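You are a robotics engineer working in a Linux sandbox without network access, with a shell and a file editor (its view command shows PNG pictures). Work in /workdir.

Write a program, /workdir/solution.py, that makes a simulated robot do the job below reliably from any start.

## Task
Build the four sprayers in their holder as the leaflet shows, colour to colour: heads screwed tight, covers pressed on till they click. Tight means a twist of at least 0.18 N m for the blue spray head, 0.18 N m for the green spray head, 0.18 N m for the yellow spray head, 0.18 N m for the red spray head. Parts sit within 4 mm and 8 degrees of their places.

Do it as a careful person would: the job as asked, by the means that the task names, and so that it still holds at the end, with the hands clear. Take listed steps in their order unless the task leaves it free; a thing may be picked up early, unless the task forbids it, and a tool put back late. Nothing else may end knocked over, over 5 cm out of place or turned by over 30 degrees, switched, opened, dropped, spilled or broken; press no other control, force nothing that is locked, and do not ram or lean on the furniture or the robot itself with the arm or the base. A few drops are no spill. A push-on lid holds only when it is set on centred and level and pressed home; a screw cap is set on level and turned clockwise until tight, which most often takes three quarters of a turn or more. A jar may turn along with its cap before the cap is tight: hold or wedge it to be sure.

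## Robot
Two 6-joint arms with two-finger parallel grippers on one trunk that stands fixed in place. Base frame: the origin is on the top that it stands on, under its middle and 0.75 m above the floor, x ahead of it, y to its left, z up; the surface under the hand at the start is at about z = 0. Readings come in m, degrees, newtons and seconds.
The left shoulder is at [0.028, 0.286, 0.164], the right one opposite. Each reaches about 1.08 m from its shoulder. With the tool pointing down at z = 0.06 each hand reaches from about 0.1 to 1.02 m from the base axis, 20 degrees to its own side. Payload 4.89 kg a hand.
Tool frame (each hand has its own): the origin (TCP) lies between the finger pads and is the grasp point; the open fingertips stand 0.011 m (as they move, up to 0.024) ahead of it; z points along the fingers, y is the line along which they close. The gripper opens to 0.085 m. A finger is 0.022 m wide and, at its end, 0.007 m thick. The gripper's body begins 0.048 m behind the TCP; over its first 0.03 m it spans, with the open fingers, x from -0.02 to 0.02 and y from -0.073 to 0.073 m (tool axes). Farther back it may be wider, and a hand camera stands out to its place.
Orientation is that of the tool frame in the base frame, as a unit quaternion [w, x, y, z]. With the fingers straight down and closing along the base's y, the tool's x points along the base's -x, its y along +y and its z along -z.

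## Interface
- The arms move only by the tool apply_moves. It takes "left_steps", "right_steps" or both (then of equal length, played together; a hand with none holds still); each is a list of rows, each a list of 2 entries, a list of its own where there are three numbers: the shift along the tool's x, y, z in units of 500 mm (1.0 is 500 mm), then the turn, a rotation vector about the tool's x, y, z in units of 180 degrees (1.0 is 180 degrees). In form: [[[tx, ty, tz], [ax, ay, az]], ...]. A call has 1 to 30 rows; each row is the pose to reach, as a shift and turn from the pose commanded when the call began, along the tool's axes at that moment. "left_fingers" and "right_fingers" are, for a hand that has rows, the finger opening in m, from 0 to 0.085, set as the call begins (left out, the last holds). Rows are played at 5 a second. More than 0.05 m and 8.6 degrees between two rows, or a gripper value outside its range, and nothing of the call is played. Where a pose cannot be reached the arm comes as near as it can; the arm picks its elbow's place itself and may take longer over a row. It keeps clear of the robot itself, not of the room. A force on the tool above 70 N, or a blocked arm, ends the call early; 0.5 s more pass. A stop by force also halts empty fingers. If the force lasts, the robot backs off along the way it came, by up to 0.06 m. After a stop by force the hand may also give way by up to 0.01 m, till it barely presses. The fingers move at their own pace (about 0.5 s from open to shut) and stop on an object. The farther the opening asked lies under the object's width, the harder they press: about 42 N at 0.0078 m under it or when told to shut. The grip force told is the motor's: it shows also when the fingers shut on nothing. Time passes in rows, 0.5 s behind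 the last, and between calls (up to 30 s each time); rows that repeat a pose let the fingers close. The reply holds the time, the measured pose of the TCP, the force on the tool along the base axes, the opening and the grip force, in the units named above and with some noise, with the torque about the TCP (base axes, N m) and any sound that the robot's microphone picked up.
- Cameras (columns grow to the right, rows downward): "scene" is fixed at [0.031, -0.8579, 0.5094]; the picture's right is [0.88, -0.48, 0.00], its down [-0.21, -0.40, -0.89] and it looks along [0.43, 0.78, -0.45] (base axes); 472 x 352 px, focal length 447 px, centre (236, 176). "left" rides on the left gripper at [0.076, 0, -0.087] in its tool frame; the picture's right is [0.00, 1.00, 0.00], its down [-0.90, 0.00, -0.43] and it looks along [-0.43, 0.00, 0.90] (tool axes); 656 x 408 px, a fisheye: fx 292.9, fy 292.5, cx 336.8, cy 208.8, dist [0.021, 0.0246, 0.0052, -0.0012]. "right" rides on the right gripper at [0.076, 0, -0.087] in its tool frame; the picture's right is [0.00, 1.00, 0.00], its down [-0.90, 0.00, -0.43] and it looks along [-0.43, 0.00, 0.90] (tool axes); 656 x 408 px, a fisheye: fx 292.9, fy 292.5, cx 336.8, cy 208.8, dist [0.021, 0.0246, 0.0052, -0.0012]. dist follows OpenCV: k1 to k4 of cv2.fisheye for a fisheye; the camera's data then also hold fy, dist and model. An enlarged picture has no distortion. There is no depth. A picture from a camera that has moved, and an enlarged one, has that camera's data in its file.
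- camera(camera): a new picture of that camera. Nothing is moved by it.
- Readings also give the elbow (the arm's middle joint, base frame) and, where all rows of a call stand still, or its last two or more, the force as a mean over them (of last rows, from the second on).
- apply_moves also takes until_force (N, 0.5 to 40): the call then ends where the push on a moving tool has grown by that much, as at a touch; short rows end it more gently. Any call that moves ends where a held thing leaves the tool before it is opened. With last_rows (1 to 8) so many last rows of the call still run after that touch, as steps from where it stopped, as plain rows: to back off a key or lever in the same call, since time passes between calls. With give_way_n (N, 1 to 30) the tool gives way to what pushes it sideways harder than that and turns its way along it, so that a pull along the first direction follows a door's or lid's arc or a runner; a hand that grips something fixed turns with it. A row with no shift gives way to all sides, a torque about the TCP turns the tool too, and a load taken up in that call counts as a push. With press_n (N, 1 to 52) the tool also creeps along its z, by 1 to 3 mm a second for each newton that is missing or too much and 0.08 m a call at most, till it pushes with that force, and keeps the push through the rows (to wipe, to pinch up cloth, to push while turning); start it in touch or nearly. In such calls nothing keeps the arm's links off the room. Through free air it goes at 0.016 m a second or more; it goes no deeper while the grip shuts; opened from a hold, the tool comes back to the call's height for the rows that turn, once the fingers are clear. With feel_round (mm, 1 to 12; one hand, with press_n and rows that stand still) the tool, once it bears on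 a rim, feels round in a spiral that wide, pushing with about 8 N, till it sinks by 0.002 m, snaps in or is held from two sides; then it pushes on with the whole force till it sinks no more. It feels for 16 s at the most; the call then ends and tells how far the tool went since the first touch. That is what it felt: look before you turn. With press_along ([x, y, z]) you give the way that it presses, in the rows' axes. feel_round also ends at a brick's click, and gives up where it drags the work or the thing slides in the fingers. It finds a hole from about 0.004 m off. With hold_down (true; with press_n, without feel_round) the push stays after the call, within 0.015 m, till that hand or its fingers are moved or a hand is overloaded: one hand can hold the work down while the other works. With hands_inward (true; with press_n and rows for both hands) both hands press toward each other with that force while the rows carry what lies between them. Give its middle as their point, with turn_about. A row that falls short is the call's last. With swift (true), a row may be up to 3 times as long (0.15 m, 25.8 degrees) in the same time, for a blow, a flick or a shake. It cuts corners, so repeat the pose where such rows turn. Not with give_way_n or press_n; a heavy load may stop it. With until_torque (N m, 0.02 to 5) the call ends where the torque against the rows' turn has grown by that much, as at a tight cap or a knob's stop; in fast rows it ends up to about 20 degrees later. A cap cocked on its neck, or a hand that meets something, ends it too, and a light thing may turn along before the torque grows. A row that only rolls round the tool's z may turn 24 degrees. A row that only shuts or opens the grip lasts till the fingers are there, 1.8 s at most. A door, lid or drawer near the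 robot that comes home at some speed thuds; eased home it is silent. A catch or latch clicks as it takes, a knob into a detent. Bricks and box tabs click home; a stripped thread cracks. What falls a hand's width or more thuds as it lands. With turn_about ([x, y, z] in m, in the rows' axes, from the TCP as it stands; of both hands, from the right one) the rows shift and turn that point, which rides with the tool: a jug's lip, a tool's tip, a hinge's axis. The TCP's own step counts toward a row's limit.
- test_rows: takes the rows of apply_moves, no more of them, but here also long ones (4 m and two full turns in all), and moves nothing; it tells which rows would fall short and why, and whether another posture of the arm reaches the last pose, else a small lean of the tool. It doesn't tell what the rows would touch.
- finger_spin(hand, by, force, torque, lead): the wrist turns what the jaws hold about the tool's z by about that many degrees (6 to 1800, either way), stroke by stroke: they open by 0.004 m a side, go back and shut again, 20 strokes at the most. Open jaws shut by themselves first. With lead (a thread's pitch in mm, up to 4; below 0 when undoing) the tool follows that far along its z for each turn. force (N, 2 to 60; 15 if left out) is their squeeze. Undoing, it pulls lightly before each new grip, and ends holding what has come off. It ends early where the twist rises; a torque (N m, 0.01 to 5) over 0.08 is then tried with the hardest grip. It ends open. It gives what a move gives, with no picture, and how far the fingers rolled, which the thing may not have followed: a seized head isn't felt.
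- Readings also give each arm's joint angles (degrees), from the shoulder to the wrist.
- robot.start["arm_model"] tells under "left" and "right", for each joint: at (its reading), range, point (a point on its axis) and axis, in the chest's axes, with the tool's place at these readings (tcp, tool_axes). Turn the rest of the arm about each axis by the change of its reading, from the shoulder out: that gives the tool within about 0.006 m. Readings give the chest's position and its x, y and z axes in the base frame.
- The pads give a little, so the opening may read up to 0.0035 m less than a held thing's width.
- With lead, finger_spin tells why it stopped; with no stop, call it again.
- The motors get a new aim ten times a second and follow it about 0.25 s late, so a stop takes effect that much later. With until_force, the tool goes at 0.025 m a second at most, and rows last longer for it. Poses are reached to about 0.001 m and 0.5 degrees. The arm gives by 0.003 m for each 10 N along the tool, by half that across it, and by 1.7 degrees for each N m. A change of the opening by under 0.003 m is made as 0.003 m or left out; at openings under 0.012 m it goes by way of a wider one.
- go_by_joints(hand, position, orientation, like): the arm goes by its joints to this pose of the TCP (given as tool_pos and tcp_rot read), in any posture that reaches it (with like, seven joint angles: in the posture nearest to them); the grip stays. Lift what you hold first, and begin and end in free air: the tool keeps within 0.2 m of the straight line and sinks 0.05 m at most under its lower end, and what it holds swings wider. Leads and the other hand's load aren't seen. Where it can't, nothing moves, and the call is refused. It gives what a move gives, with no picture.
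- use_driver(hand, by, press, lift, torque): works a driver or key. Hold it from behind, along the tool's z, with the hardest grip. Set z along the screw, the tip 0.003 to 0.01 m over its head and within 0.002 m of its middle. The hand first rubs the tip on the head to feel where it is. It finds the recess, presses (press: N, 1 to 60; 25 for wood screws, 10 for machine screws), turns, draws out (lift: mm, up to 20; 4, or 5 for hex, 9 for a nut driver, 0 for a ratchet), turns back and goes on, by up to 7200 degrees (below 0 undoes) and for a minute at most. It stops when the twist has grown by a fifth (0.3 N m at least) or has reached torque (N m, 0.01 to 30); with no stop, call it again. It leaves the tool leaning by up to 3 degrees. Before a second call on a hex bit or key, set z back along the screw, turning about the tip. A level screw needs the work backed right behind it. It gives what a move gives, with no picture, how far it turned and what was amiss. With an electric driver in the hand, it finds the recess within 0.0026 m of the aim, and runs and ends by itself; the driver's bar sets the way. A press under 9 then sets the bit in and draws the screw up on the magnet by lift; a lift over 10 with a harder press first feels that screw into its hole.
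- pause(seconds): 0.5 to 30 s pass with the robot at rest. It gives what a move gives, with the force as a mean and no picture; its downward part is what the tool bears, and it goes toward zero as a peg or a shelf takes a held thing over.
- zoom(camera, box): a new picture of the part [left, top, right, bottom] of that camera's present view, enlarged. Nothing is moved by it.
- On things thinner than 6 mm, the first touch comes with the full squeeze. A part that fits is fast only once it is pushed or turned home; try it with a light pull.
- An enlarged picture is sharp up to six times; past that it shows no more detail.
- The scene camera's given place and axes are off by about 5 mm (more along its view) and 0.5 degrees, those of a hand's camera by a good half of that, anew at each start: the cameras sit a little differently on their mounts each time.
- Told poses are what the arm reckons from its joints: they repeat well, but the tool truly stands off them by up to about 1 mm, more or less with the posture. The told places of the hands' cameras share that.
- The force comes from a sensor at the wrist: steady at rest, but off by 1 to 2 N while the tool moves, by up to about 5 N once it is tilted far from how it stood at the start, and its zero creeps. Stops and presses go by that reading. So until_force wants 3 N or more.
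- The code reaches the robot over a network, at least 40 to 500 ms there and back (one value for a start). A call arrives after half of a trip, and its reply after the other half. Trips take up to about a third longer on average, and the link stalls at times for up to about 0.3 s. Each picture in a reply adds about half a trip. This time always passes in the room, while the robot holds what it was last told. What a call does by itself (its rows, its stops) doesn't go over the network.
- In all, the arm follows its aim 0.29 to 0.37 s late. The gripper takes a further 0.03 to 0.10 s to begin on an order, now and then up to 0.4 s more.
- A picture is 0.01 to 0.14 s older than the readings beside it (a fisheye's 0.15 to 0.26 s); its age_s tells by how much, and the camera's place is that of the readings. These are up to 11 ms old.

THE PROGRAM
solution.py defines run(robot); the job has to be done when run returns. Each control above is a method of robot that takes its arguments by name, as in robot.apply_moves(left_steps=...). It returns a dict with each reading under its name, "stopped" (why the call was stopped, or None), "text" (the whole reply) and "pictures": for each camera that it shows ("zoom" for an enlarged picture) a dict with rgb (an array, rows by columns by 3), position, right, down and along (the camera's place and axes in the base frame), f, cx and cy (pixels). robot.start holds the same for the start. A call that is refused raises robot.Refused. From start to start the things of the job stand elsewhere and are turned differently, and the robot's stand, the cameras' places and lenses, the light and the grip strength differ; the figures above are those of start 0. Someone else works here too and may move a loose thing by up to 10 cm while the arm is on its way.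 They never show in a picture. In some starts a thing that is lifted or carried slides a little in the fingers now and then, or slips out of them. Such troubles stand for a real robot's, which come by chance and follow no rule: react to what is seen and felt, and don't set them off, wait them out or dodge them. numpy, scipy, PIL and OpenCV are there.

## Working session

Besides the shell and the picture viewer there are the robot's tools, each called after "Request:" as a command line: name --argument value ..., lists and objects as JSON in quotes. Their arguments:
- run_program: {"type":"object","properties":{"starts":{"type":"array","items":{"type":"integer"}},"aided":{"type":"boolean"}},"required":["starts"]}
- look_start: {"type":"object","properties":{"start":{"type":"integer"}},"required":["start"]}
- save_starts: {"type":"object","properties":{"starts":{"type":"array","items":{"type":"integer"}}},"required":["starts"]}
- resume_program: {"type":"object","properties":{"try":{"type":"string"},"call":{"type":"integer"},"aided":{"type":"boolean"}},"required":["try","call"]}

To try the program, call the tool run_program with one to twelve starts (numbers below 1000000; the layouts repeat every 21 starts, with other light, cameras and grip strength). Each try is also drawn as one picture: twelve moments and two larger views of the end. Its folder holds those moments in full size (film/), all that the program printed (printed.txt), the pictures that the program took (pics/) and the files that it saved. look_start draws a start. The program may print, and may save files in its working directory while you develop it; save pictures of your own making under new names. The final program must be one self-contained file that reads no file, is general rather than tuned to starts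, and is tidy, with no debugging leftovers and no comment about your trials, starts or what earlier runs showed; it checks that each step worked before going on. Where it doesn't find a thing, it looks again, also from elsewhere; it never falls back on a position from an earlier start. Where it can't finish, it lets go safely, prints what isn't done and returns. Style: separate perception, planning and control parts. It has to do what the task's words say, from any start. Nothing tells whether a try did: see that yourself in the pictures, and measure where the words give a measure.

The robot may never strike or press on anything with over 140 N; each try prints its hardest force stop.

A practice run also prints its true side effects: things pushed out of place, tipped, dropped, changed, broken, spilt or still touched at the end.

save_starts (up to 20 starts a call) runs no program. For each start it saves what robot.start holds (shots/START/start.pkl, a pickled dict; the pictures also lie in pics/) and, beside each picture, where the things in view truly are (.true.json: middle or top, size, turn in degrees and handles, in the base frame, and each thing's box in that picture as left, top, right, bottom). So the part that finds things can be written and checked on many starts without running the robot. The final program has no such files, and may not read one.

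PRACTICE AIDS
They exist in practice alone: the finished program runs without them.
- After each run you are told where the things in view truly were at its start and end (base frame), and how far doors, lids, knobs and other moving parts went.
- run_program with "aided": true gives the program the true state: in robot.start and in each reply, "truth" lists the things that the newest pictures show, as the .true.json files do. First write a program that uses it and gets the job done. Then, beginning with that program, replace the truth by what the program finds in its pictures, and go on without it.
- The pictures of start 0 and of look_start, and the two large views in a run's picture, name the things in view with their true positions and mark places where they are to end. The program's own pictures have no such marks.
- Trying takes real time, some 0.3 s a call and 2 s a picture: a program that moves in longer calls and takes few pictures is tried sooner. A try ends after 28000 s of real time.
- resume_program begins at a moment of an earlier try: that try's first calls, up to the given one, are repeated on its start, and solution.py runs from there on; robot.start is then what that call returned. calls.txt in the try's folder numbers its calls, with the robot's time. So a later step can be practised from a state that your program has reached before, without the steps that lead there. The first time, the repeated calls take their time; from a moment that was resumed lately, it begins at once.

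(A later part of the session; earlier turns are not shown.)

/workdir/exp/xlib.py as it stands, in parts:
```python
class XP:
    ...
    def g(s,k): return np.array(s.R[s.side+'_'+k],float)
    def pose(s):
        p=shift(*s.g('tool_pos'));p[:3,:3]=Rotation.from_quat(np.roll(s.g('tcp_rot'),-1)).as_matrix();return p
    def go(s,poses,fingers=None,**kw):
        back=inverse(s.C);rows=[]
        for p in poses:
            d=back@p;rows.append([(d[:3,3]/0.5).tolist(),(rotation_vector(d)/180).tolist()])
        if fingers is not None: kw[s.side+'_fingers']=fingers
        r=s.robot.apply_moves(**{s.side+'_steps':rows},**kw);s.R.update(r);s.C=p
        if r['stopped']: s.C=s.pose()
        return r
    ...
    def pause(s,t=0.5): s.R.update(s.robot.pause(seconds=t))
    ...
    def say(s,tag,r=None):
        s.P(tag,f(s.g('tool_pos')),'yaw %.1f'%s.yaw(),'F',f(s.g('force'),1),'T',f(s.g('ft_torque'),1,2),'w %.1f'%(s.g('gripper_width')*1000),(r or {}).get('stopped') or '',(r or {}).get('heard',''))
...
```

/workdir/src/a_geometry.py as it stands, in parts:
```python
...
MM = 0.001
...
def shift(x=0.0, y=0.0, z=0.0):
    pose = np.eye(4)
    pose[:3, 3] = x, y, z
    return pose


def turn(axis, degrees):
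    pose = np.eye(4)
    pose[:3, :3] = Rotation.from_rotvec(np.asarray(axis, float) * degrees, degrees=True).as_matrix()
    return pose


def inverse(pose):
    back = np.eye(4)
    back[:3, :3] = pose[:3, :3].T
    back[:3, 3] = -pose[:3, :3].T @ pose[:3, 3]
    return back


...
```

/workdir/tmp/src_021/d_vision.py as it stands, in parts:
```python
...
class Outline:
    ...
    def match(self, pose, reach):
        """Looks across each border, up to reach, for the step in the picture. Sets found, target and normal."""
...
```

View /workdir/runs/026_start9/film.png

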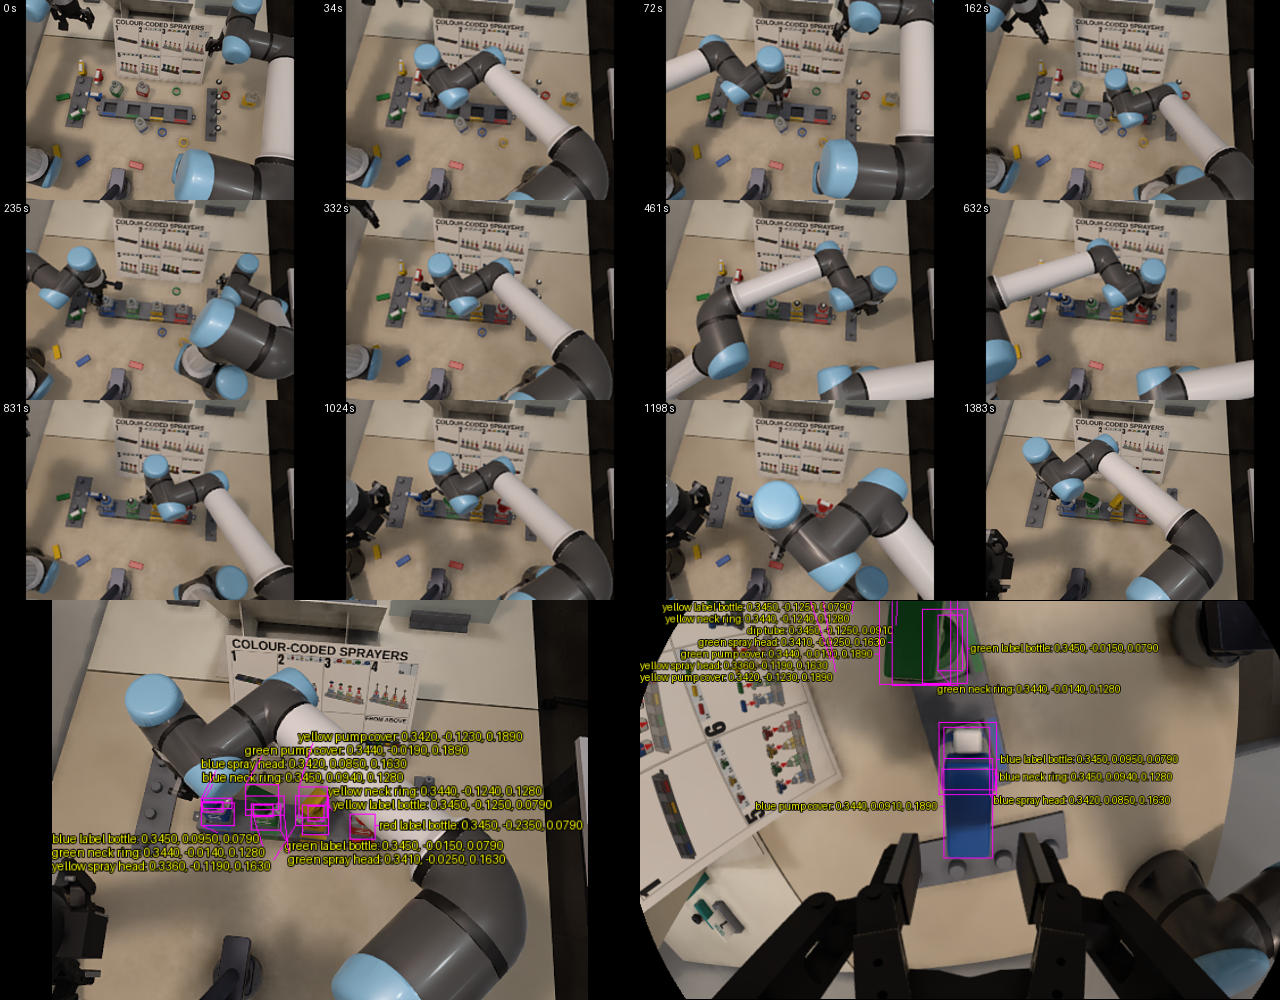

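```bash
cd /workdir && awk '/-- pick red spray head/,/-- pick green spray head/' runs/026_start9/log.txt | cut -c1-190
```

```text
-- pick red spray head [488 179 29] left cost 0.4 slant 0 w 24 open 44 release 44 to [343.9 -234.9 134.1]
  #222 t533 r 22  [-142.1 -185.5 323.6] yaw -165.3 F [-0.1 0.9 0.0] Tz -0.01 w 31.6 0 q -89   
  #223 t537 l 13 fingers=0.044 [498.9 178.4 216.4] yaw -1.4 F [-0.3 -0.4 -0.3] Tz 0.02 w 44.4 0 q 12   
  #224 zoom left
     fit red spray head 90/90 moved [0.2 -0.1 0.0] [-0.0 -0.0 0.1] 
     fit blue spray head 55/82 moved [0.0 0.9 0.0] [-0.0 0.0 -1.2] ERR [-0.2 1.8 -0.3] yaw 0.0 tilt 0.0/4
     fit yellow spray head 59/65 moved [-0.1 -0.3 0.0] [0.0 -0.0 -0.1] 
  #225 t539 l 4  [498.6 178.9 93.2] yaw -0.9 F [0.0 -0.3 -0.2] Tz 0.04 w 44.4 0 q 12   
  #226 zoom left
     fit red spray head 81/86 moved [-0.1 0.1 0.0] [-0.0 -0.0 0.1] 
     fit yellow spray head 45/47 moved [-0.6 -0.5 -0.0] [0.0 0.0 3.3] 
  #227 t541 l 1  [498.5 178.8 93.6] yaw -0.9 F [-0.2 0.0 -0.7] Tz 0.04 w 44.4 0 q 12   
  #228 t544 l 9 force=5 [498.6 178.9 56.9] yaw -0.9 F [-0.6 -0.1 -0.5] Tz 0.03 w 44.4 0 q 12   
  #229 t546 l 1 fingers=0 [498.6 178.9 57.3] yaw -0.9 F [-0.7 -0.4 0.2] Tz 0.01 w 24.8 42 q 12   
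  #230 t548 l 6  [499.3 178.4 235.4] yaw -0.9 F [-0.6 -0.2 -0.8] Tz 0.01 w 24.8 42 q 12   
  #231 t552 l 12  [413.9 -228.9 271.0] yaw 5.3 F [-0.6 -0.2 -0.5] Tz 0.02 w 24.8 42 q 56   
  #232 zoom left
     fit red spray head 67/79 moved [-0.7 -0.1 -0.3] [0.0 -0.2 -0.1] 
     fit red spray head 68/78 moved [-0.4 -0.1 -0.7] [0.0 -0.2 -0.0] 
     inhand red spray head [-0.7 -0.1 -0.3] [0.0 -0.2 -0.1] close 0.76
  #233 zoom left
     fit red dip tube 60/60 moved [0.4 -0.5 -0.0] [0.0 -0.0 -0.2] ERR [-0.6 -0.5 0.6] yaw 0.0 tilt 0.0/0
  #234 t556 l 6  [344.6 -235.2 221.2] yaw 4.8 F [-0.5 0.3 -0.3] Tz 0.02 w 24.8 42 q 60   
  #235 t560 l 18 force=4 [343.9 -235.2 196.6] yaw 4.8 F [-0.4 0.4 0.8] Tz 0.03 w 24.8 42 q 60 row 16 (left hand): touch  
-- lowered red spray head True calls 2 at [0.0 0.0 5.6] seat [0.4 -0.5 0.0]
  #236 t565 l 21 torque=0.3 [344.7 -235.4 195.0] yaw -159.9 F [-0.9 0.6 4.8] Tz 0.06 w 24.8 42 q -104   
  #237 t568 l 8 torque=0.3 [345.1 -236.0 194.7] yaw 136.1 F [-0.6 0.5 3.7] Tz 0.07 w 24.8 41 q -168   
  #238 t569 l 1  [345.1 -236.0 194.8] yaw 136.1 F [-0.5 -0.3 0.6] Tz 0.04 w 24.8 42 q -168   
  #239 t571 l 1 fingers=0.044 [345.1 -235.9 194.8] yaw 136.2 F [-0.9 0.3 -0.3] Tz 0.02 w 44.0 0 q -168   
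  #240 t576 l 23  [344.3 -235.4 230.5] yaw -59.4 F [-0.9 -0.1 -0.4] Tz 0.02 w 44.0 0 q -4   
  #241 t578 l 2  [344.3 -235.4 230.4] yaw -43.8 F [-1.0 -0.4 -0.1] Tz 0.02 w 44.0 0 q 12   
  #242 t580 l 8 force=4 [344.6 -234.8 194.7] yaw -43.9 F [-0.4 0.1 0.1] Tz 0.03 w 44.0 0 q 12   
  #243 t582 l 1 fingers=0 [344.6 -234.7 195.0] yaw -43.9 F [-0.7 -0.1 0.0] Tz 0.03 w 24.8 42 q 12   
  #244 t588 l 21 torque=0.3 [345.1 -235.9 193.9] yaw 151.1 F [-1.4 0.8 4.6] Tz 0.05 w 24.8 42 q -153   
  #245 t589 l 1  [344.7 -235.9 194.0] yaw 151.1 F [-0.9 0.3 0.3] Tz 0.02 w 24.8 42 q -153   
  #246 t590 l 1 fingers=0.044 [344.6 -235.9 194.0] yaw 151.1 F [-0.2 0.4 -0.4] Tz 0.01 w 44.0 0 q -153   
  #247 t596 l 23  [344.6 -235.3 229.7] yaw -44.4 F [-0.2 0.6 -0.4] Tz 0.03 w 44.0 0 q 11   
  #248 t597 l 2  [344.6 -235.3 229.7] yaw -29.0 F [-0.6 -0.1 -0.5] Tz 0.01 w 44.0 0 q 27   
  #249 t600 l 8 force=4 [343.8 -235.4 193.9] yaw -29.1 F [-1.0 -0.1 0.4] Tz 0.04 w 44.0 0 q 27   
  #250 t602 l 1 fingers=0 [343.7 -235.3 194.1] yaw -29.1 F [-0.5 -0.4 1.1] Tz 0.04 w 24.8 42 q 27   
  #251 t607 l 21 torque=0.3 [345.1 -235.7 192.2] yaw 166.0 F [-0.6 1.1 4.0] Tz 0.06 w 24.8 42 q -138   
  #252 t614 l 30 torque=0.1 [345.1 -235.8 191.8] yaw 142.0 F [-0.9 0.3 3.4] Tz 0.06 w 24.8 42 q -162   
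  #253 t616 l 1  [345.1 -235.8 192.1] yaw 142.1 F [-0.7 -0.1 0.4] Tz 0.02 w 24.8 42 q -162   
  #254 t617 l 1 fingers=0.044 [345.1 -235.8 192.1] yaw 142.1 F [-0.6 -0.1 -0.6] Tz 0.02 w 44.0 0 q -162   
  #255 t623 l 23  [344.6 -235.0 227.6] yaw -53.3 F [-0.8 0.4 -0.7] Tz 0.01 w 44.0 0 q 2   
  #256 t624 l 2  [343.5 -235.1 227.6] yaw -37.9 F [-0.2 0.2 -0.1] Tz 0.02 w 44.0 0 q 18   
  #257 t627 l 8 force=4 [343.5 -235.3 192.4] yaw -38.0 F [-0.5 -0.1 -0.5] Tz 0.04 w 44.0 0 q 18   
  #258 t628 l 1 fingers=0 [343.5 -235.2 192.6] yaw -38.1 F [-0.7 0.6 0.5] Tz 0.03 w 24.8 42 q 18   
  #259 t630 l 2 torque=0.3 [344.0 -235.1 192.6] yaw -39.7 F [-0.3 0.7 0.8] Tz -0.28 w 24.8 41 q 16 row 2 (left hand): the torque grew by the amount asked  
  #260 t631 l 1  [344.0 -234.9 191.7] yaw -39.9 F [-1.0 0.5 2.6] Tz 0.04 w 24.8 41 q 16   
  #261 t632 l 1  [344.1 -234.9 191.6] yaw -40.3 F [-1.1 0.5 4.6] Tz 0.04 w 24.8 42 q 15   
  #262 t634 l 1  [344.0 -235.2 191.6] yaw -41.3 F [-0.4 0.1 3.4] Tz 0.04 w 24.8 42 q 14   
  #263 t635 l 1  [344.2 -235.3 191.6] yaw -42.3 F [-0.7 0.5 5.0] Tz 0.06 w 24.8 42 q 13   
  #264 t642 l 30 torque=0.1 [344.4 -235.1 191.2] yaw -65.9 F [-1.1 0.4 3.1] Tz 0.06 w 24.8 42 q -10   
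  #265 t649 l 30 torque=0.1 [344.5 -235.1 190.9] yaw -90.0 F [-0.8 0.3 4.2] Tz 0.06 w 24.8 42 q -34   
  #266 t656 l 30 torque=0.1 [344.7 -235.0 191.4] yaw -102.9 F [-0.9 0.7 1.4] Tz 0.03 w 24.8 42 q -47 row 17 (left hand): the torque grew by the amount asked  
  #267 t657 l 1  [344.7 -234.9 191.2] yaw -103.0 F [-1.3 0.8 3.8] Tz 0.22 w 24.8 42 q -47   
  #268 t658 l 1  [344.7 -234.9 191.0] yaw -103.6 F [-1.2 0.6 4.3] Tz 0.35 w 24.8 42 q -48   
  #269 t660 l 1  [344.7 -234.9 190.9] yaw -104.5 F [-1.4 0.8 4.3] Tz 0.32 w 24.8 42 q -49   
  #270 t661 l 1  [344.7 -234.9 190.9] yaw -105.4 F [-1.1 0.9 3.7] Tz 0.20 w 24.8 42 q -50   
  #271 t662 l 1  [344.7 -234.9 190.8] yaw -106.3 F [-0.6 0.7 3.9] Tz 0.16 w 24.8 42 q -51   
  #272 t664 l 30 torque=0.1 [344.7 -234.9 191.4] yaw -108.2 F [-0.6 -0.1 1.9] Tz 0.04 w 24.8 41 q -53 row 3 (left hand): the torque grew by the amount asked  
  #273 t665 l 1  [344.7 -234.9 191.2] yaw -108.6 F [-0.9 0.2 4.1] Tz 0.28 w 24.8 42 q -53   
  #274 t666 l 1  [344.8 -234.8 191.0] yaw -109.2 F [-0.9 0.0 4.2] Tz 0.45 w 24.8 42 q -54   
-- screwed red spray head heading -109.7 Tz 0.45
  #275 t668 l 1 fingers=0.044 [344.7 -234.7 190.9] yaw -109.4 F [-0.5 -0.3 0.0] Tz 0.02 w 44.0 0 q -54   
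  #276 t670 l 2  [344.6 -234.6 248.2] yaw -110.0 F [-0.7 -0.2 -0.8] Tz 0.01 w 44.0 0 q -54   
  #277 zoom left
     fit red spray head 68/76 moved [-0.5 -0.4 0.0] [-0.0 0.0 0.6] 
== advance spray head ['yellow', 'green', 'blue'] after call 277 cpu 45
-- pick yellow spray head [529 267 29] right cost 0.9 slant 0 w 24 open 44 release 44 to [343.8 -125.3 134.1]
  #278 t675 l 17  [354.3 202.5 622.5] yaw -69.3 F [-0.3 -0.1 -0.5] Tz 0.02 w 44.0 0 q -54   
  #279 t682 r 28 fingers=0.044 [520.2 262.7 218.9] yaw -164.1 F [0.0 0.9 -0.4] Tz 0.01 w 44.4 0 q -149   
     off by [1.7 -1.5 1.7] 0.3 deg
  #280 zoom right
     fit yellow spray head 78/88 moved [2.2 0.9 0.0] [0.0 0.0 -3.0] 
  #281 t685 r 4  [521.8 264.2 95.2] yaw -167.1 F [1.0 1.0 0.3] Tz -0.02 w 44.4 0 q -146   
     off by [1.2 -1.2 1.7] 0.4 deg
  #282 zoom right
     fit yellow spray head 77/86 moved [-0.8 0.1 0.0] [-0.0 0.0 0.3] 
  #283 t687 r 1  [520.3 264.8 94.2] yaw -166.7 F [0.4 1.5 0.0] Tz 0.00 w 44.4 0 q -147   
  #284 t690 r 9 force=5 [520.8 265.1 57.9] yaw -166.7 F [0.4 1.5 0.3] Tz -0.01 w 44.4 0 q -147   
  #285 t692 r 1 fingers=0 [520.7 265.2 58.5] yaw -166.7 F [0.1 1.6 -0.3] Tz 0.01 w 24.8 42 q -146   
  #286 t694 r 6  [520.3 265.1 235.9] yaw -166.7 F [0.9 1.3 -0.7] Tz -0.01 w 24.8 42 q -146   
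  #287 t700 r 23  [443.0 -82.2 286.2] yaw 26.5 F [0.5 1.6 0.2] Tz 0.01 w 24.8 42 q -0   
  #288 t702 r 4  [412.7 -119.7 271.2] yaw 5.2 F [0.2 1.6 -0.3] Tz 0.01 w 24.8 42 q 19   
  #289 zoom right
     fit yellow spray head 62/76 moved [0.8 -0.5 -0.6] [-0.0 -0.5 0.1] 
     fit yellow spray head 65/77 moved [1.2 -0.6 -1.1] [-0.0 -0.7 0.1] 
     inhand yellow spray head [1.2 -0.6 -1.1] [-0.0 -0.7 0.1] close 0.76
  #290 zoom right
     fit yellow dip tube 59/59 moved [0.5 -0.2 -0.0] [0.0 -0.0 -0.0] ERR [0.3 -0.6 0.6] yaw 0.0 tilt 0.0/0
  #291 t705 r 5  [344.9 -124.9 219.5] yaw 5.0 F [0.2 1.4 -0.3] Tz 0.00 w 24.8 42 q 22   
  #292 t708 r 18 force=4 [345.3 -125.6 198.0] yaw 5.0 F [-0.4 0.2 1.0] Tz -0.01 w 24.8 41 q 22 row 13 (right hand): touch  
-- lowered yellow spray head True calls 2 at [0.0 0.0 7.8] seat [0.5 -0.2 0.0]
  #293 t713 r 19 torque=0.3 [342.9 -126.1 196.1] yaw -141.5 F [-0.6 3.9 3.1] Tz 0.01 w 24.8 42 q 168   
  #294 t715 r 1  [342.7 -126.5 196.2] yaw -141.5 F [-0.2 4.1 1.2] Tz 0.03 w 24.8 42 q 168   
  #295 t716 r 1 fingers=0.044 [342.6 -126.3 196.0] yaw -141.5 F [0.4 1.3 0.4] Tz -0.02 w 44.0 0 q 168   
  #296 t722 r 23  [345.2 -124.0 232.5] yaw 22.8 F [0.3 0.8 -0.4] Tz 0.00 w 44.0 0 q 4   
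  #297 t723 r 2  [344.7 -124.1 232.2] yaw 38.7 F [0.3 0.8 -0.1] Tz 0.00 w 44.0 0 q -12   
  #298 t726 r 9 force=4 [344.4 -124.0 196.3] yaw 38.6 F [-0.2 0.7 0.6] Tz 0.02 w 44.0 0 q -12   
  #299 t728 r 1 fingers=0 [344.5 -124.0 196.7] yaw 38.6 F [0.0 0.7 1.3] Tz 0.01 w 24.8 42 q -12   
  #300 t733 r 21 torque=0.3 [345.1 -126.4 195.3] yaw -126.5 F [1.4 1.2 4.3] Tz 0.04 w 24.8 42 q 153   
  #301 t735 r 1  [344.3 -126.6 195.3] yaw -126.4 F [2.8 2.0 -0.3] Tz 0.04 w 24.8 42 q 153   
  #302 t736 r 1 fingers=0.044 [343.4 -126.6 195.1] yaw -126.4 F [0.3 0.9 -0.7] Tz -0.01 w 44.0 0 q 153   
  #303 t742 r 23  [344.8 -124.0 231.3] yaw 38.2 F [0.4 1.3 0.7] Tz 0.00 w 44.0 0 q -11   
  #304 t743 r 2  [344.3 -124.1 231.6] yaw 53.5 F [-0.3 0.7 0.4] Tz 0.00 w 44.0 0 q -26   
  #305 t746 r 9 force=4 [344.0 -124.2 195.4] yaw 53.4 F [-0.2 0.9 0.3] Tz 0.01 w 44.0 0 q -26   
  #306 t748 r 1 fingers=0 [344.1 -124.1 195.8] yaw 53.5 F [0.5 1.0 1.7] Tz 0.03 w 24.8 42 q -26   
  #307 t754 r 21 torque=0.3 [344.6 -126.7 194.2] yaw -111.2 F [0.3 1.9 4.9] Tz 0.03 w 24.8 42 q 138   
  #308 t755 r 4 torque=0.3 [344.1 -126.4 194.2] yaw -141.7 F [2.0 1.0 4.7] Tz 0.02 w 24.8 42 q 168   
  #309 t757 r 1  [343.5 -126.5 194.3] yaw -141.8 F [2.3 1.7 0.1] Tz 0.03 w 24.8 42 q 169   
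  #310 t758 r 1 fingers=0.044 [343.6 -126.5 194.2] yaw -141.8 F [-0.4 1.1 0.2] Tz 0.01 w 44.0 0 q 168   
  #311 t764 r 23  [345.2 -124.5 230.3] yaw 22.7 F [-0.4 1.0 0.6] Tz 0.00 w 44.0 0 q 4   
  #312 t765 r 2  [344.9 -123.8 230.2] yaw 38.1 F [0.5 0.9 0.1] Tz 0.01 w 44.0 0 q -11   
  #313 t768 r 9 force=4 [345.1 -123.6 194.1] yaw 38.4 F [0.2 1.5 0.1] Tz 0.01 w 44.0 0 q -11   
  #314 t770 r 1 fingers=0 [345.1 -123.6 194.5] yaw 38.4 F [0.1 1.2 0.2] Tz 0.00 w 24.8 41 q -11   
  #315 t773 r 9 torque=0.3 [345.8 -125.5 193.9] yaw -28.2 F [-0.1 2.5 4.6] Tz 0.04 w 24.8 41 q 54   
  #316 t780 r 30 torque=0.1 [345.6 -125.7 193.7] yaw -52.2 F [2.1 2.0 3.7] Tz 0.04 w 24.8 42 q 79   
  #317 t788 r 30 torque=0.1 [345.3 -126.6 193.1] yaw -75.9 F [1.3 1.3 3.4] Tz 0.03 w 24.8 41 q 102   
  #318 t794 r 30 torque=0.1 [344.6 -126.7 192.7] yaw -100.3 F [1.6 2.3 4.0] Tz 0.02 w 24.8 42 q 127   
  #319 t802 r 30 torque=0.1 [344.4 -126.9 192.4] yaw -123.9 F [1.5 2.2 3.6] Tz 0.03 w 24.8 42 q 150   
  #320 t803 r 1  [343.7 -126.8 192.9] yaw -124.0 F [2.1 1.8 0.9] Tz 0.04 w 24.8 41 q 151   
  #321 t804 r 1 fingers=0.044 [343.7 -126.9 192.6] yaw -124.3 F [0.2 1.0 0.2] Tz -0.01 w 44.0 0 q 151   
  #322 t810 r 23  [345.0 -124.1 228.2] yaw 40.3 F [-0.1 1.3 0.1] Tz 0.00 w 44.0 0 q -13   
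  #323 t811 r 2  [343.8 -123.6 228.5] yaw 55.9 F [-0.1 0.8 0.3] Tz -0.01 w 44.0 0 q -28   
  #324 t814 r 9 force=4 [344.6 -123.8 192.4] yaw 55.8 F [0.3 1.8 0.9] Tz 0.00 w 44.0 0 q -28   
  #325 t816 r 1 fingers=0 [344.7 -123.8 192.8] yaw 55.8 F [0.5 1.5 1.1] Tz 0.00 w 24.8 42 q -29   
  #326 t817 r 30 torque=0.1 [344.9 -123.8 192.5] yaw 55.5 F [0.7 1.0 0.6] Tz 0.10 w 24.8 42 q -28 row 3 (right hand): the torque grew by the amount asked  
  #327 t818 r 1  [345.1 -123.7 192.2] yaw 55.0 F [0.6 1.2 4.0] Tz 0.26 w 24.8 42 q -28   
  #328 t820 r 1  [345.4 -123.9 192.0] yaw 54.0 F [0.9 1.2 3.3] Tz 0.11 w 24.8 41 q -27   
  #329 t821 r 1  [345.6 -123.9 191.8] yaw 53.0 F [0.4 0.3 5.7] Tz 0.04 w 24.8 41 q -26   
  #330 t822 r 1  [345.4 -123.9 191.8] yaw 52.3 F [0.2 0.6 6.5] Tz 0.05 w 24.8 42 q -25   
  #331 t831 r 30 torque=0.1 [345.7 -124.1 191.9] yaw 30.3 F [0.2 0.8 1.8] Tz 0.00 w 24.8 41 q -3 row 29 (right hand): the torque grew by the amount asked  
  #332 t832 r 1  [345.9 -124.2 191.5] yaw 29.9 F [-0.2 0.9 4.4] Tz 0.04 w 24.8 42 q -3   
  #333 t833 r 1  [345.8 -124.2 191.4] yaw 29.0 F [-0.8 0.9 5.9] Tz 0.03 w 24.8 42 q -2   
  #334 t834 r 1  [346.0 -124.2 191.4] yaw 28.0 F [-0.8 0.4 5.7] Tz 0.04 w 24.8 42 q -1   
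  #335 t836 r 1  [345.8 -124.2 191.4] yaw 27.3 F [-0.8 0.3 5.7] Tz 0.05 w 24.8 42 q -0   
  #336 t843 r 30 torque=0.1 [346.4 -124.7 190.9] yaw 3.4 F [-0.9 1.1 6.3] Tz 0.05 w 24.8 41 q 23   
  #337 t846 r 30 torque=0.1 [346.4 -124.9 191.7] yaw -0.0 F [0.2 0.8 2.8] Tz 0.01 w 24.8 42 q 26 row 5 (right hand): the torque grew by the amount asked  
  #338 t847 r 1  [346.4 -124.9 191.4] yaw -0.1 F [0.0 0.7 5.6] Tz 0.23 w 24.8 42 q 27   
  #339 t848 r 1  [346.5 -124.9 191.2] yaw -0.9 F [0.0 0.2 5.7] Tz 0.40 w 24.8 42 q 27   
  #340 t849 r 1  [346.6 -124.9 191.1] yaw -1.7 F [-0.1 0.6 5.1] Tz 0.27 w 24.8 42 q 28   
  #341 t850 r 1  [346.7 -124.9 191.0] yaw -2.8 F [-0.3 0.4 5.6] Tz 0.21 w 24.8 42 q 29   
  #342 t852 r 1  [346.7 -124.9 190.9] yaw -3.7 F [-0.4 0.6 5.4] Tz 0.15 w 24.8 42 q 30   
  #343 t853 r 1  [346.7 -124.8 190.9] yaw -4.7 F [-0.9 0.3 5.7] Tz 0.11 w 24.8 42 q 31   
  #344 t856 r 30 torque=0.1 [346.7 -124.9 191.6] yaw -7.2 F [-0.3 0.6 2.8] Tz 0.01 w 24.8 42 q 34 row 4 (right hand): the torque grew by the amount asked  
  #345 t857 r 1  [346.7 -125.0 191.3] yaw -7.5 F [-0.9 0.6 5.6] Tz 0.26 w 24.8 42 q 34   
  #346 t858 r 1  [346.7 -125.0 191.1] yaw -8.3 F [-1.2 0.3 5.2] Tz 0.41 w 24.8 42 q 35   
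  #347 t859 r 1  [346.8 -125.0 191.0] yaw -8.9 F [-0.6 0.5 5.2] Tz 0.27 w 24.8 42 q 35   
  #348 t860 r 1  [346.8 -125.0 190.9] yaw -9.9 F [-0.8 0.3 5.6] Tz 0.23 w 24.8 42 q 36   
  #349 t862 r 1  [346.8 -125.0 190.9] yaw -10.7 F [-1.3 0.2 6.3] Tz 0.16 w 24.8 42 q 37   
  #350 t863 r 1  [346.8 -125.0 190.8] yaw -11.6 F [-1.3 -0.3 5.4] Tz 0.12 w 24.8 42 q 38   
  #351 t865 r 30 torque=0.1 [346.8 -125.0 191.5] yaw -12.5 F [-0.1 0.5 2.3] Tz 0.00 w 24.8 42 q 39 row 3 (right hand): the torque grew by the amount asked  
  #352 t866 r 1  [346.8 -125.1 191.1] yaw -13.0 F [-0.7 0.3 4.1] Tz 0.20 w 24.8 42 q 39   
  #353 t867 r 1  [346.7 -125.1 191.0] yaw -13.4 F [-0.8 0.1 5.0] Tz 0.28 w 24.8 42 q 40   
  #354 t868 r 1  [346.8 -125.0 190.9] yaw -14.3 F [-1.2 0.2 4.9] Tz 0.28 w 24.8 42 q 41   
  #355 t870 r 1  [346.8 -125.1 190.8] yaw -15.2 F [-1.1 0.4 5.2] Tz 0.20 w 24.8 42 q 42   
  #356 t871 r 1  [346.8 -125.1 190.8] yaw -16.1 F [-1.4 0.5 5.3] Tz 0.18 w 24.8 42 q 42   
  #357 t872 r 1  [346.8 -125.1 190.8] yaw -16.9 F [-0.9 0.2 5.1] Tz 0.17 w 24.8 42 q 43   
  #358 t873 r 1  [346.8 -125.1 190.8] yaw -17.7 F [-1.3 0.1 5.4] Tz 0.18 w 24.8 42 q 44   
  #359 t875 r 1  [346.8 -125.1 190.8] yaw -18.4 F [-1.1 -0.4 5.8] Tz 0.19 w 24.8 42 q 45   
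  #360 t876 r 1  [346.8 -125.1 190.8] yaw -19.2 F [-1.4 0.1 5.6] Tz 0.18 w 24.8 42 q 46   
  #361 t877 r 1  [346.8 -125.1 190.7] yaw -20.0 F [-1.5 0.4 5.1] Tz 0.20 w 24.8 42 q 46   
  #362 t878 r 1  [346.8 -125.1 190.7] yaw -20.7 F [-1.4 0.5 5.6] Tz 0.18 w 24.8 41 q 47   
  #363 t880 r 1  [346.8 -125.1 190.7] yaw -21.5 F [-1.5 0.1 5.8] Tz 0.19 w 24.8 42 q 48   
  #364 t881 r 1  [346.8 -125.2 190.7] yaw -22.4 F [-1.4 0.3 5.5] Tz 0.24 w 24.8 42 q 49   
  #365 t882 r 1  [346.8 -125.2 190.7] yaw -23.2 F [-1.4 0.3 5.1] Tz 0.21 w 24.8 42 q 50   
  #366 t883 r 1  [346.8 -125.2 190.7] yaw -23.9 F [-1.7 0.5 5.7] Tz 0.22 w 24.8 42 q 50   
  #367 t884 r 1  [346.8 -125.2 190.7] yaw -24.7 F [-1.3 0.5 5.5] Tz 0.27 w 24.8 42 q 51   
  #368 t886 r 1  [346.8 -125.2 190.7] yaw -25.5 F [-1.6 0.1 5.6] Tz 0.24 w 24.8 41 q 52   
  #369 t887 r 1  [346.8 -125.2 190.7] yaw -26.2 F [-1.7 0.2 5.7] Tz 0.34 w 24.8 42 q 53   
  #370 t888 r 1  [346.8 -125.2 190.7] yaw -27.1 F [-1.7 0.4 5.7] Tz 0.24 w 24.8 42 q 54   
  #371 t890 r 1  [346.8 -125.2 190.7] yaw -27.8 F [-1.6 0.1 5.7] Tz 0.24 w 24.8 42 q 54   
  #372 t891 r 1  [346.8 -125.2 190.7] yaw -28.7 F [-1.5 0.1 6.0] Tz 0.31 w 24.8 42 q 55   
  #373 t892 r 1  [346.8 -125.2 190.7] yaw -29.4 F [-1.9 0.0 5.8] Tz 0.26 w 24.8 42 q 56   
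  #374 t893 r 1  [346.8 -125.2 190.7] yaw -30.3 F [-1.9 0.2 5.7] Tz 0.33 w 24.8 42 q 57   
  #375 t895 r 1  [346.8 -125.2 190.7] yaw -30.9 F [-1.7 0.2 5.6] Tz 0.28 w 24.8 42 q 57   
  #376 t896 r 1  [346.8 -125.2 190.7] yaw -31.9 F [-2.0 -0.2 5.7] Tz 0.33 w 24.8 42 q 58   
  #377 t897 r 1  [346.8 -125.2 190.7] yaw -32.5 F [-2.0 -0.1 5.6] Tz 0.28 w 24.8 42 q 59   
  #378 t898 r 1  [346.8 -125.2 190.7] yaw -33.4 F [-1.9 -0.1 5.9] Tz 0.37 w 24.8 42 q 60   
  #379 t900 r 1  [346.8 -125.2 190.7] yaw -34.0 F [-2.1 -0.2 5.8] Tz 0.35 w 24.8 42 q 60   
  #380 t901 r 1  [346.7 -125.2 190.7] yaw -35.0 F [-1.7 0.0 5.9] Tz 0.42 w 24.8 42 q 62   
-- screwed yellow spray head heading 144.2 Tz 0.42
  #381 t904 r 1 fingers=0.044 [346.3 -125.2 192.1] yaw -35.2 F [-0.6 1.4 -0.5] Tz 0.01 w 44.0 0 q 62   
  #382 t905 r 2  [346.5 -125.6 248.6] yaw -35.6 F [-0.4 0.9 -0.2] Tz 0.01 w 44.0 0 q 62   
  #383 zoom right
     fit yellow spray head 73/86 moved [1.0 -0.4 0.0] [-0.0 -0.0 1.1] 
== advance spray head ['green', 'blue'] after call 383 cpu 47
-- pick green spray head [295 233 37] right cost 0.6 slant 0 w 24 open 44 release 44 to [343.7 -15.7 134.2]
```

```bash
cd /workdir && cat > sc.py <<'E'
import sys,re
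for run in sys.argv[1:]:
    L=open(f'runs/{run}/log.txt').read().split('\n');on=False
    for l in L:
        if l.startswith('-- lowered') and 'head True' in l: on=True;out=[];y0=None;tot=0;print('\n'+run,l[3:90]);op=False;continue
        if on and l.startswith(('-- screwed','!!')): on=False;print(' '.join(out));print(l);continue
        if not on: continue
        m=re.match(r'\s+#(\d+) t\d+ \w (\d+) (.*?)\[(\S+) (\S+) (\S+)\] yaw (\S+) F \[(\S+) (\S+) (\S+)\] Tz (\S+) w (\S+) \S+ q \S+(.*)',l)
        if not m: continue
        n,rows,opt,x,y,z,yaw,fx,fy,fz,tz,w,rest=m.groups();yaw=float(yaw)
        if float(w)>30:
            if not op: out.append('|R|')
            op=True;y0=yaw;continue
        op=False
        if y0 is None: y0=5.0
        d=(y0-yaw+20)%360-20;tot+=d;y0=yaw
        if 'fingers' in opt: continue
        out.append(('%s%.0f:%s(%.1f)'%('\n *' if int(rows)>1 else '',tot,tz.lstrip('0'),float(z)-190))+('S' if 'torque grew' in rest else ''))
E
python sc.py 026_start9 026_start13 026_start4 | tr '\n' '~' | sed 's/~ \*/ */g' | tr '~' '\n' | cut -c1-2500
```

```text
026_start9 lowered red spray head True calls 2 at [0.0 0.0 5.6] seat [0.4 -0.5 0.0]
 *165:.06(5.0)  *229:.07(4.7) 229:.04(4.8) |R|  *394:.05(3.9) 394:.02(4.0) |R|  *559:.06(2.2)  *583:.06(1.8) 583:.02(2.1) |R|  *584:-0.28(2.6)S 585:.04(1.7) 585:.04(1.6) 586:.04(1.6) 587:.06(1.6)  *611:.06(1.2)  *635:.06(0.9)  *648:.03(1.4)S 648:.22(1.2) 648:.35(1.0) 649:.32(0.9) 650:.20(0.9) 651:.16(0.8)  *653:.04(1.4)S 653:.28(1.2) 654:.45(1.0)
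-- screwed red spray head heading -109.7 Tz 0.45

026_start9 lowered yellow spray head True calls 2 at [0.0 0.0 7.8] seat [0.5 -0.2 0.0]
 *146:.01(6.1) 146:.03(6.2) |R|  *312:.04(5.3) 312:.04(5.3) |R|  *476:.03(4.2)  *507:.02(4.2) 507:.03(4.3) |R|  *573:.04(3.9)  *597:.04(3.7)  *621:.03(3.1)  *645:.02(2.7)  *669:.03(2.4) 669:.04(2.9) |R|  *669:.10(2.5)S 670:.26(2.2) 671:.11(2.0) 672:.04(1.8) 673:.05(1.8)  *695:.00(1.9)S 695:.04(1.5) 696:.03(1.4) 697:.04(1.4) 698:.05(1.4)  *722:.05(0.9)  *725:.01(1.7)S 725:.23(1.4) 726:.40(1.2) 727:.27(1.1) 728:.21(1.0) 729:.15(0.9) 730:.11(0.9)  *732:.01(1.6)S 732:.26(1.3) 733:.41(1.1) 734:.27(1.0) 735:.23(0.9) 736:.16(0.9) 736:.12(0.8)  *737:.00(1.5)S 738:.20(1.1) 738:.28(1.0) 739:.28(0.9) 740:.20(0.8) 741:.18(0.8) 742:.17(0.8) 743:.18(0.8) 743:.19(0.8) 744:.18(0.8) 745:.20(0.7) 746:.18(0.7) 746:.19(0.7) 747:.24(0.7) 748:.21(0.7) 749:.22(0.7) 750:.27(0.7) 750:.24(0.7) 751:.34(0.7) 752:.24(0.7) 753:.24(0.7) 754:.31(0.7) 754:.26(0.7) 755:.33(0.7) 756:.28(0.7) 757:.33(0.7) 757:.28(0.7) 758:.37(0.7) 759:.35(0.7) 760:.42(0.7)
-- screwed yellow spray head heading 144.2 Tz 0.42

026_start9 lowered green spray head True calls 6 at [1.2 0.1 6.5] seat [1.1 -0.3 0.0]
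 *134:.02(5.5) 134:.02(5.6) |R|  *299:.02(4.4) 299:.02(4.4) |R|  *464:.03(3.3)  *493:.03(3.0) 493:.00(3.1) |R|  *559:.05(1.9)  *583:.03(1.7)  *607:.03(1.3)  *631:.04(0.9)  *655:.06(0.4) 655:.03(0.9) |R|  *655:.10(0.6)S 655:.37(0.5) 656:.70(0.0)
-- screwed green spray head heading -112.6 Tz 0.70

026_start9 lowered blue spray head True calls 2 at [0.0 0.0 7.5] seat [1.0 0.4 0.0]
 *126:.02(4.6) 126:-0.02(4.8) |R|  *291:.03(3.6) 291:.04(3.8) |R|  *456:.02(2.7)  *486:.02(2.4) 486:.01(2.5) |R|  *622:-0.39(1.6)S 622:.00(1.1) 622:.01(0.8) 623:.01(0.8) 624:.03(0.8)  *648:.00(0.5) 648:.00(1.2) |R|  *648:.13(1.1)S 649:.38(1.0) 649:.50(0.7)
-- screwed blue spray head heading -105.7 Tz 0.50

026_start13 lowered red spray head True calls 6 at [-1.2 -0.1 6.2] seat [0.2 -0.0 0.0]
 *-15:.04(5.5)  *137:.02(4.0) 137:.01(4.1) |R|  *302:.03(2.3) 302:.03(2.4) |R|  *380:.04(1.8)  *404:.04(1.5)  *428:.06(1.2)  *452:.07(0.8)  *460:-0.01(1.3)S 461:.08(0.7) 461:.06(0.6) 462:.04(0.6) 463:.06(0.5)  *487:.05(0.1) 487:.04(0.4) |R|  *487:.12(0.9)S 487:.39(0.8) 487:.48(0.6)
-- screwed red spray head heading -123.7 Tz 0.48

026_start13 lowered yellow spray head True calls 4 at [-1.2 -0.1 5.7] seat [1.2 0.0 0.0]
 *165:.05(4.9)  *215:.05(4.5) 215:.02(4.7) |R|  *380:.03(3.3) 380:.04(3.4) |R|  *545:.07(2.6)  *575:.07(2.1) 575:.07(2.3) |R|  *578:-0.37(2.7)S 577:.00(2.2) 578:.06(2.2) 579:.03(2.1) 580:.03(1.9)  *604:.05(1.3)  *628:.05(0.9)  *651:.05(0.7)  *668:.01(1.2)S 668:.13(0.8) 669:.28(0.8) 669:.22(0.7) 670:.29(0.6) 671:.21(0.6) 672:.20(0.5) 673:.14(0.5)  *674:.01(1.2)S 674:.24(0.9) 675:.43(0.7) 676:.43(0.7) 676:.37(0.7) 677:.30(0.6) 678:.27(0.6) 679:.29(0.6) 680:.22(0.5) 680:.26(0.5) 681:.27(0.5) 682:.21(0.5) 683:.27(0.5) 684:.27(0.5) 684:.28(0.5) 685:.22(0.4) 686:.27(0.4) 687:.27(0.4) 688:.29(0.4) 688:.32(0.4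) 689:.30(0.4) 690:.28(0.4) 691:.29(0.4) 692:.32(0.4) 692:.35(0.4) 693:.28(0.4) 694:.36(0.4) 695:.30(0.3) 696:.37(0.3) 696:.28(0.3) 697:.34(0.4) 698:.36(0.3) 699:.41(0.3) 700:.41(0.3) 700:.37(0.3) 701:.39(0.3) 702:.42(0.3) 703:.45(0.3) 703:.47(0.3)
-- screwed yellow spray head heading -159.7 Tz 0.47

026_start13 lowered green spray head True calls 14 at [0.7 -1.0 7.7] seat [0.6 -0.6 0.0]
 *165:.05(6.4)  *203:.02(6.3) 203:.00(6.5) |R|  *367:.03(4.4) 367:.02(4.4) |R|  *532:.05(3.4)  *560:.04(3.2) 560:.03(3.3) |R|  *584:.05(3.3)  *608:.03(3.1)  *632:.03(2.8)  *656:.06(2.6)  *680:.05(2.4)  *704:.05(2.0)  *728:.04(1.5) 728:.04(1.7) |R|  *751:.06(1.4)  *773:.00(1.4)S 773:.18(1.1) 774:.04(0.9) 776:.03(0.9) 776:.03(1.0)  *800:.06(0.5)  *824:.06(0.2)  *836:-0.01(1.0)S 836:.22(0.8) 836:.46(0.6)
-- screwed green spray head heading 67.0 Tz 0.46

026_start13 lowered blue spray head True calls 10 at [-0.5 -1.1 6.0] seat [0.6 0.1 0.0]
 *165:.02(4.9) 165:.01(5.1) |R|  *330:.04(4.1)  *363:.03(3.9) 363:.02(4.1) |R|  *528:.03(2.7) 528:.01(2.8) |R|  *604:.06(1.9)  *619:-0.02(1.9)S 620:.05(1.4) 621:.03(1.4) 622:.03(1.4) 622:.02(1.4)  *646:.02(0.8)  *668:-0.01(1.3)S 668:.22(0.9) 669:.28(0.8) 670:.19(0.7) 671:.12(0.6)  *684:-0.01(1.2)S 684:.21(0.9) 684:.39(0.8) 685:.36(0.7) 686:.33(0.6) 687:.29(0.5) 688:.27(0.5) 688:.29(0.5) 689:.28(0.5) 690:.28(0.5) 691:.27(0.4) 692:.34(0.4) 693:.25(0.4) 693:.28(0.4) 694:.33(0.4) 695:.27(0.4) 696:.37(0.4) 696:.29(0.4) 697:.37(0.4) 698:.33(0.4) 698:.27(0.8) |R|  *698:.10(-0.3)S 698:.44(-0.6)
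-- screwed blue spray head heading -154.6 Tz 0.44

026_start4 lowered red spray head True calls 4 at [-1.2 -0.1 6.3] seat [0.3 0.9 0.0]
 *154:.04(5.2) 154:.01(5.3) |R|  *319:.03(4.1) 319:.00(4.2) |R|  *484:.04(2.8)  *514:.03(2.4) 514:.01(2.5) |R|  *559:.04(2.2)  *583:.04(1.9)  *607:.05(1.6)  *621:.00(1.6)S 622:.05(1.2) 622:.06(1.1) 623:.04(1.1) 624:.03(1.1)  *648:.05(0.9)  *664:.00(1.2)S 665:.19(0.7) 666:.21(0.7) 666:.16(0.6) 667:.13(0.6)  *675:.01(1.1)S 676:.18(0.6) 676:.27(0.5) 677:.26(0.5) 678:.24(0.4) 678:.16(0.7) |R|  *678:.14(0.8)S 679:.39(0.5) 679:.68(0.3)
-- screwed red spray head heading -135.7 Tz 0.68

026_start4 lowered yellow spray head True calls 8 at [-0.7 1.0 6.2] seat [0.3 -0.6 0.0]
 *165:.04(5.4)  *220:.02(4.9) 220:.00(4.7) |R|  *385:.05(3.5) 384:.04(3.6) |R|  *549:.04(2.3)  *560:.03(2.1) 560:.06(2.4) |R|  *574:.06(2.0)  *598:.04(1.5)  *622:.06(1.0)  *646:.06(0.8)  *654:.00(1.2)S 654:.18(1.0) 655:.26(0.9) 656:.24(0.6) 656:.15(0.5)  *671:.00(0.8)S 671:.10(0.5) 672:.30(0.4) 673:.38(0.3) 673:.29(0.3) 674:.28(0.2) 675:.30(0.4) 676:.21(0.4) 677:.23(0.3) 678:.24(0.3) 678:.24(0.3) 679:.30(0.3) 680:.24(0.3) 681:.24(0.3) 682:.18(0.3) 682:.21(0.3) 683:.28(0.3) 684:.26(0.3) 685:.30(0.3) 685:.29(0.3) 686:.31(0.3) 687:.34(0.3) 688:.27(0.3) 689:.36(0.3) 689:.28(0.3) 690:.39(0.3) 691:.40(0.3) 692:.46(0.3)
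-- screwed yellow spray head heading -148.0 Tz 0.46

026_start4 lowered blue spray head True calls 8 at [0.7 -1.0 5.4] seat [0.4 0.5 0.0]
180:-0.01(5.9) |R|  *345:.03(5.4)  *377:.03(5.1) 377:.04(5.2) |R|  *542:.02(4.6) 542:.03(4.8) |R|  *707:.03(4.2)  *737:.05(3.7) 737:.03(3.8) |R|  *814:-0.03(3.9)S 814:.02(3.4) 815:.02(3.0) 815:.05(3.0) 816:.03(3.0)  *876:-0.07(3.0)S 876:.02(2.5) 877:.02(2.4) 877:.09(2.3) 878:.13(2.2) 879:.17(2.2) 880:.20(2.2) 880:.25(2.3) 881:.27(2.2) 882:.28(2.2) 883:.29(2.2) 884:.33(2.3) 884:.29(2.2) 885:.35(2.0) 886:.31(2.0) 887:.27(2.0) 888:.21(1.8) 889:.09(1.8)  *889:-0.01(3.1)S 889:.15(2.3) 890:.31(2.0) 891:.17(1.8) 892:.05(1.8) 892:.04(2.5) |R|  *893:.08(0.8)S 893:.43(0.6)
-- screwed blue spray head heading -169.4 Tz 0.43
```

```bash
cd /workdir && cat exp/xlib.py build.py; ls exp; grep -n -B3 -A3 "Tz -0.[23]" runs/026_start9/log.txt runs/026_start13/log.txt | cut -c1-220
```

```text
class XP:
    def __init__(s,robot,side):
        s.robot=robot;s.R=dict(robot.start);s.out=open('x.txt','w');s.side=side;s.C=s.pose()
    def P(s,*a): print(*a,file=s.out,flush=True)
    def g(s,k): return np.array(s.R[s.side+'_'+k],float)
    def pose(s):
        p=shift(*s.g('tool_pos'));p[:3,:3]=Rotation.from_quat(np.roll(s.g('tcp_rot'),-1)).as_matrix();return p
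    def go(s,poses,fingers=None,**kw):
        back=inverse(s.C);rows=[]
        for p in poses:
            d=back@p;rows.append([(d[:3,3]/0.5).tolist(),(rotation_vector(d)/180).tolist()])
        if fingers is not None: kw[s.side+'_fingers']=fingers
        r=s.robot.apply_moves(**{s.side+'_steps':rows},**kw);s.R.update(r);s.C=p
        if r['stopped']: s.C=s.pose()
        return r
    def line(s,t,step=0.03,still=0,**kw): return s.go(straight(s.C,t,step)+[t]*still,**kw)
    def pause(s,t=0.5): s.R.update(s.robot.pause(seconds=t))
    def truth(s):
        r=s.robot.zoom(camera=s.side,box=[200,100,470,400]);return r['truth']
    def yaw(s): q=s.pose();return np.degrees(np.arctan2(-q[0,1],q[1,1]))
    def say(s,tag,r=None):
        s.P(tag,f(s.g('tool_pos')),'yaw %.1f'%s.yaw(),'F',f(s.g('force'),1),'T',f(s.g('ft_torque'),1,2),'w %.1f'%(s.g('gripper_width')*1000),(r or {}).get('stopped') or '',(r or {}).get('heard',''))
f=lambda v,k=1000,d=1:'['+' '.join('%6.*f'%(d,x*k) for x in np.ravel(v))+']'
import glob,sys
src=''.join(open(f).read() for f in sorted(glob.glob('/workdir/src/*.py')))
for extra in sys.argv[1:]: src+='\n\n'+open(extra).read()
open('/workdir/solution.py','w').write(src)
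print(len(src.splitlines()),'lines')
debug.py
e1.py
e10.py
e2.py
e3.py
e4.py
e5.py
e6.py
e7.py
e8.py
e9.py
lib0.py
lib1.py
survey.py
x1.py
x2.py
x3.py
x4.py
xlib.py
runs/026_start9/log.txt-376-  #256 t624 l 2  [343.5 -235.1 227.6] yaw -37.9 F [-0.2 0.2 -0.1] Tz 0.02 w 44.0 0 q 18   
runs/026_start9/log.txt-377-  #257 t627 l 8 force=4 [343.5 -235.3 192.4] yaw -38.0 F [-0.5 -0.1 -0.5] Tz 0.04 w 44.0 0 q 18   
runs/026_start9/log.txt-378-  #258 t628 l 1 fingers=0 [343.5 -235.2 192.6] yaw -38.1 F [-0.7 0.6 0.5] Tz 0.03 w 24.8 42 q 18   
runs/026_start9/log.txt:379:  #259 t630 l 2 torque=0.3 [344.0 -235.1 192.6] yaw -39.7 F [-0.3 0.7 0.8] Tz -0.28 w 24.8 41 q 16 row 2 (left hand): the torque grew by the amount asked  
runs/026_start9/log.txt-380-  #260 t631 l 1  [344.0 -234.9 191.7] yaw -39.9 F [-1.0 0.5 2.6] Tz 0.04 w 24.8 41 q 16   
runs/026_start9/log.txt-381-  #261 t632 l 1  [344.1 -234.9 191.6] yaw -40.3 F [-1.1 0.5 4.6] Tz 0.04 w 24.8 42 q 15   
runs/026_start9/log.txt-382-  #262 t634 l 1  [344.0 -235.2 191.6] yaw -41.3 F [-0.4 0.1 3.4] Tz 0.04 w 24.8 42 q 14   
--
runs/026_start9/log.txt-629-  #473 t1144 r 2  [344.6 96.4 228.6] yaw 58.6 F [-0.3 1.2 0.0] Tz 0.03 w 44.0 0 q -10   
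runs/026_start9/log.txt-630-  #474 t1147 r 9 force=4 [344.9 95.7 192.5] yaw 58.5 F [-0.6 0.8 0.2] Tz 0.02 w 44.0 0 q -10   
runs/026_start9/log.txt-631-  #475 t1149 r 1 fingers=0 [344.7 95.8 193.0] yaw 58.6 F [-0.7 0.6 1.6] Tz 0.03 w 24.8 42 q -10   
runs/026_start9/log.txt:632:  #476 t1153 r 19 torque=0.3 [346.1 93.1 191.6] yaw -77.0 F [-1.4 0.9 1.0] Tz -0.39 w 24.8 42 q 123 row 19 (right hand): the torque grew by the amount asked  
runs/026_start9/log.txt-633-  #477 t1155 r 1  [346.0 93.3 191.1] yaw -77.1 F [-0.6 0.3 3.7] Tz 0.00 w 24.8 42 q 123   
runs/026_start9/log.txt-634-  #478 t1156 r 1  [346.0 93.5 190.8] yaw -77.8 F [-1.2 -0.1 6.1] Tz 0.01 w 24.8 42 q 124   
runs/026_start9/log.txt-635-  #479 t1157 r 1  [346.1 93.7 190.8] yaw -78.6 F [-1.2 0.5 4.8] Tz 0.01 w 24.8 42 q 125   
--
runs/026_start13/log.txt-482-  #337 t724 l 2  [294.1 25.3 228.4] yaw -30.2 F [0.1 0.7 0.0] Tz 0.02 w 43.9 0 q 12   
runs/026_start13/log.txt-483-  #338 t726 l 9 force=4 [294.1 25.3 192.5] yaw -30.3 F [0.0 0.6 -0.3] Tz 0.01 w 43.9 0 q 12   
runs/026_start13/log.txt-484-  #339 t728 l 1 fingers=0 [294.0 25.3 192.7] yaw -30.3 F [-0.3 0.6 1.4] Tz 0.02 w 24.8 39 q 12   
runs/026_start13/log.txt:485:  #340 t729 l 9 torque=0.3 [294.0 25.2 192.7] yaw -33.4 F [0.4 0.1 1.1] Tz -0.37 w 24.8 38 q 9 row 3 (left hand): the torque grew by the amount asked  
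runs/026_start13/log.txt-486-  #341 t730 l 1  [294.0 25.2 192.2] yaw -32.8 F [-0.5 1.3 3.9] Tz 0.00 w 24.8 39 q 10   
runs/026_start13/log.txt-487-  #342 t731 l 1  [294.2 25.1 192.2] yaw -33.4 F [-0.5 1.7 5.3] Tz 0.06 w 24.8 38 q 9   
runs/026_start13/log.txt-488-  #343 t732 l 1  [294.4 25.0 192.1] yaw -34.4 F [0.1 1.3 5.1] Tz 0.03 w 24.8 39 q 8   
```

```bash
cd /workdir && cat > exp/y1.py <<'E'
def run(robot):
    x=XP(robot,'left');x.say('start')
    ax=shift(0.3443,-0.2354,0)
    def rot(a,p): return ax@turn(Z,-a)@inverse(ax)@p
    def step(a,pre,tag,**kw):
        p=shift(z=x.pose()[2,3]-pre*MM-x.C[2,3])@rot(a,x.C);r=x.go([p],**kw);x.say(tag,r)
    for k in range(6): step(0.8,0,'no preload')
    for k in range(6): step(0.8,1.7,'preload')
    for k in range(6): step(0.8,0,'no preload')
    for k in range(6): step(0.8,-0.7,'pull')
    for k in range(6): step(0.8,1.7,'preload')
    x.pause(10);x.say('paused')
    for k in range(4): step(0.8,1.7,'preload')
    for k in range(12): step(2,1.7,'preload 2')
    for k in range(90):
        step(0.8,1.7,'fine')
        if x.g('ft_torque')[2]>1.2: break
E
cat src/a_geometry.py exp/xlib.py exp/y1.py > solution.py
```

```text
(no output)
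```

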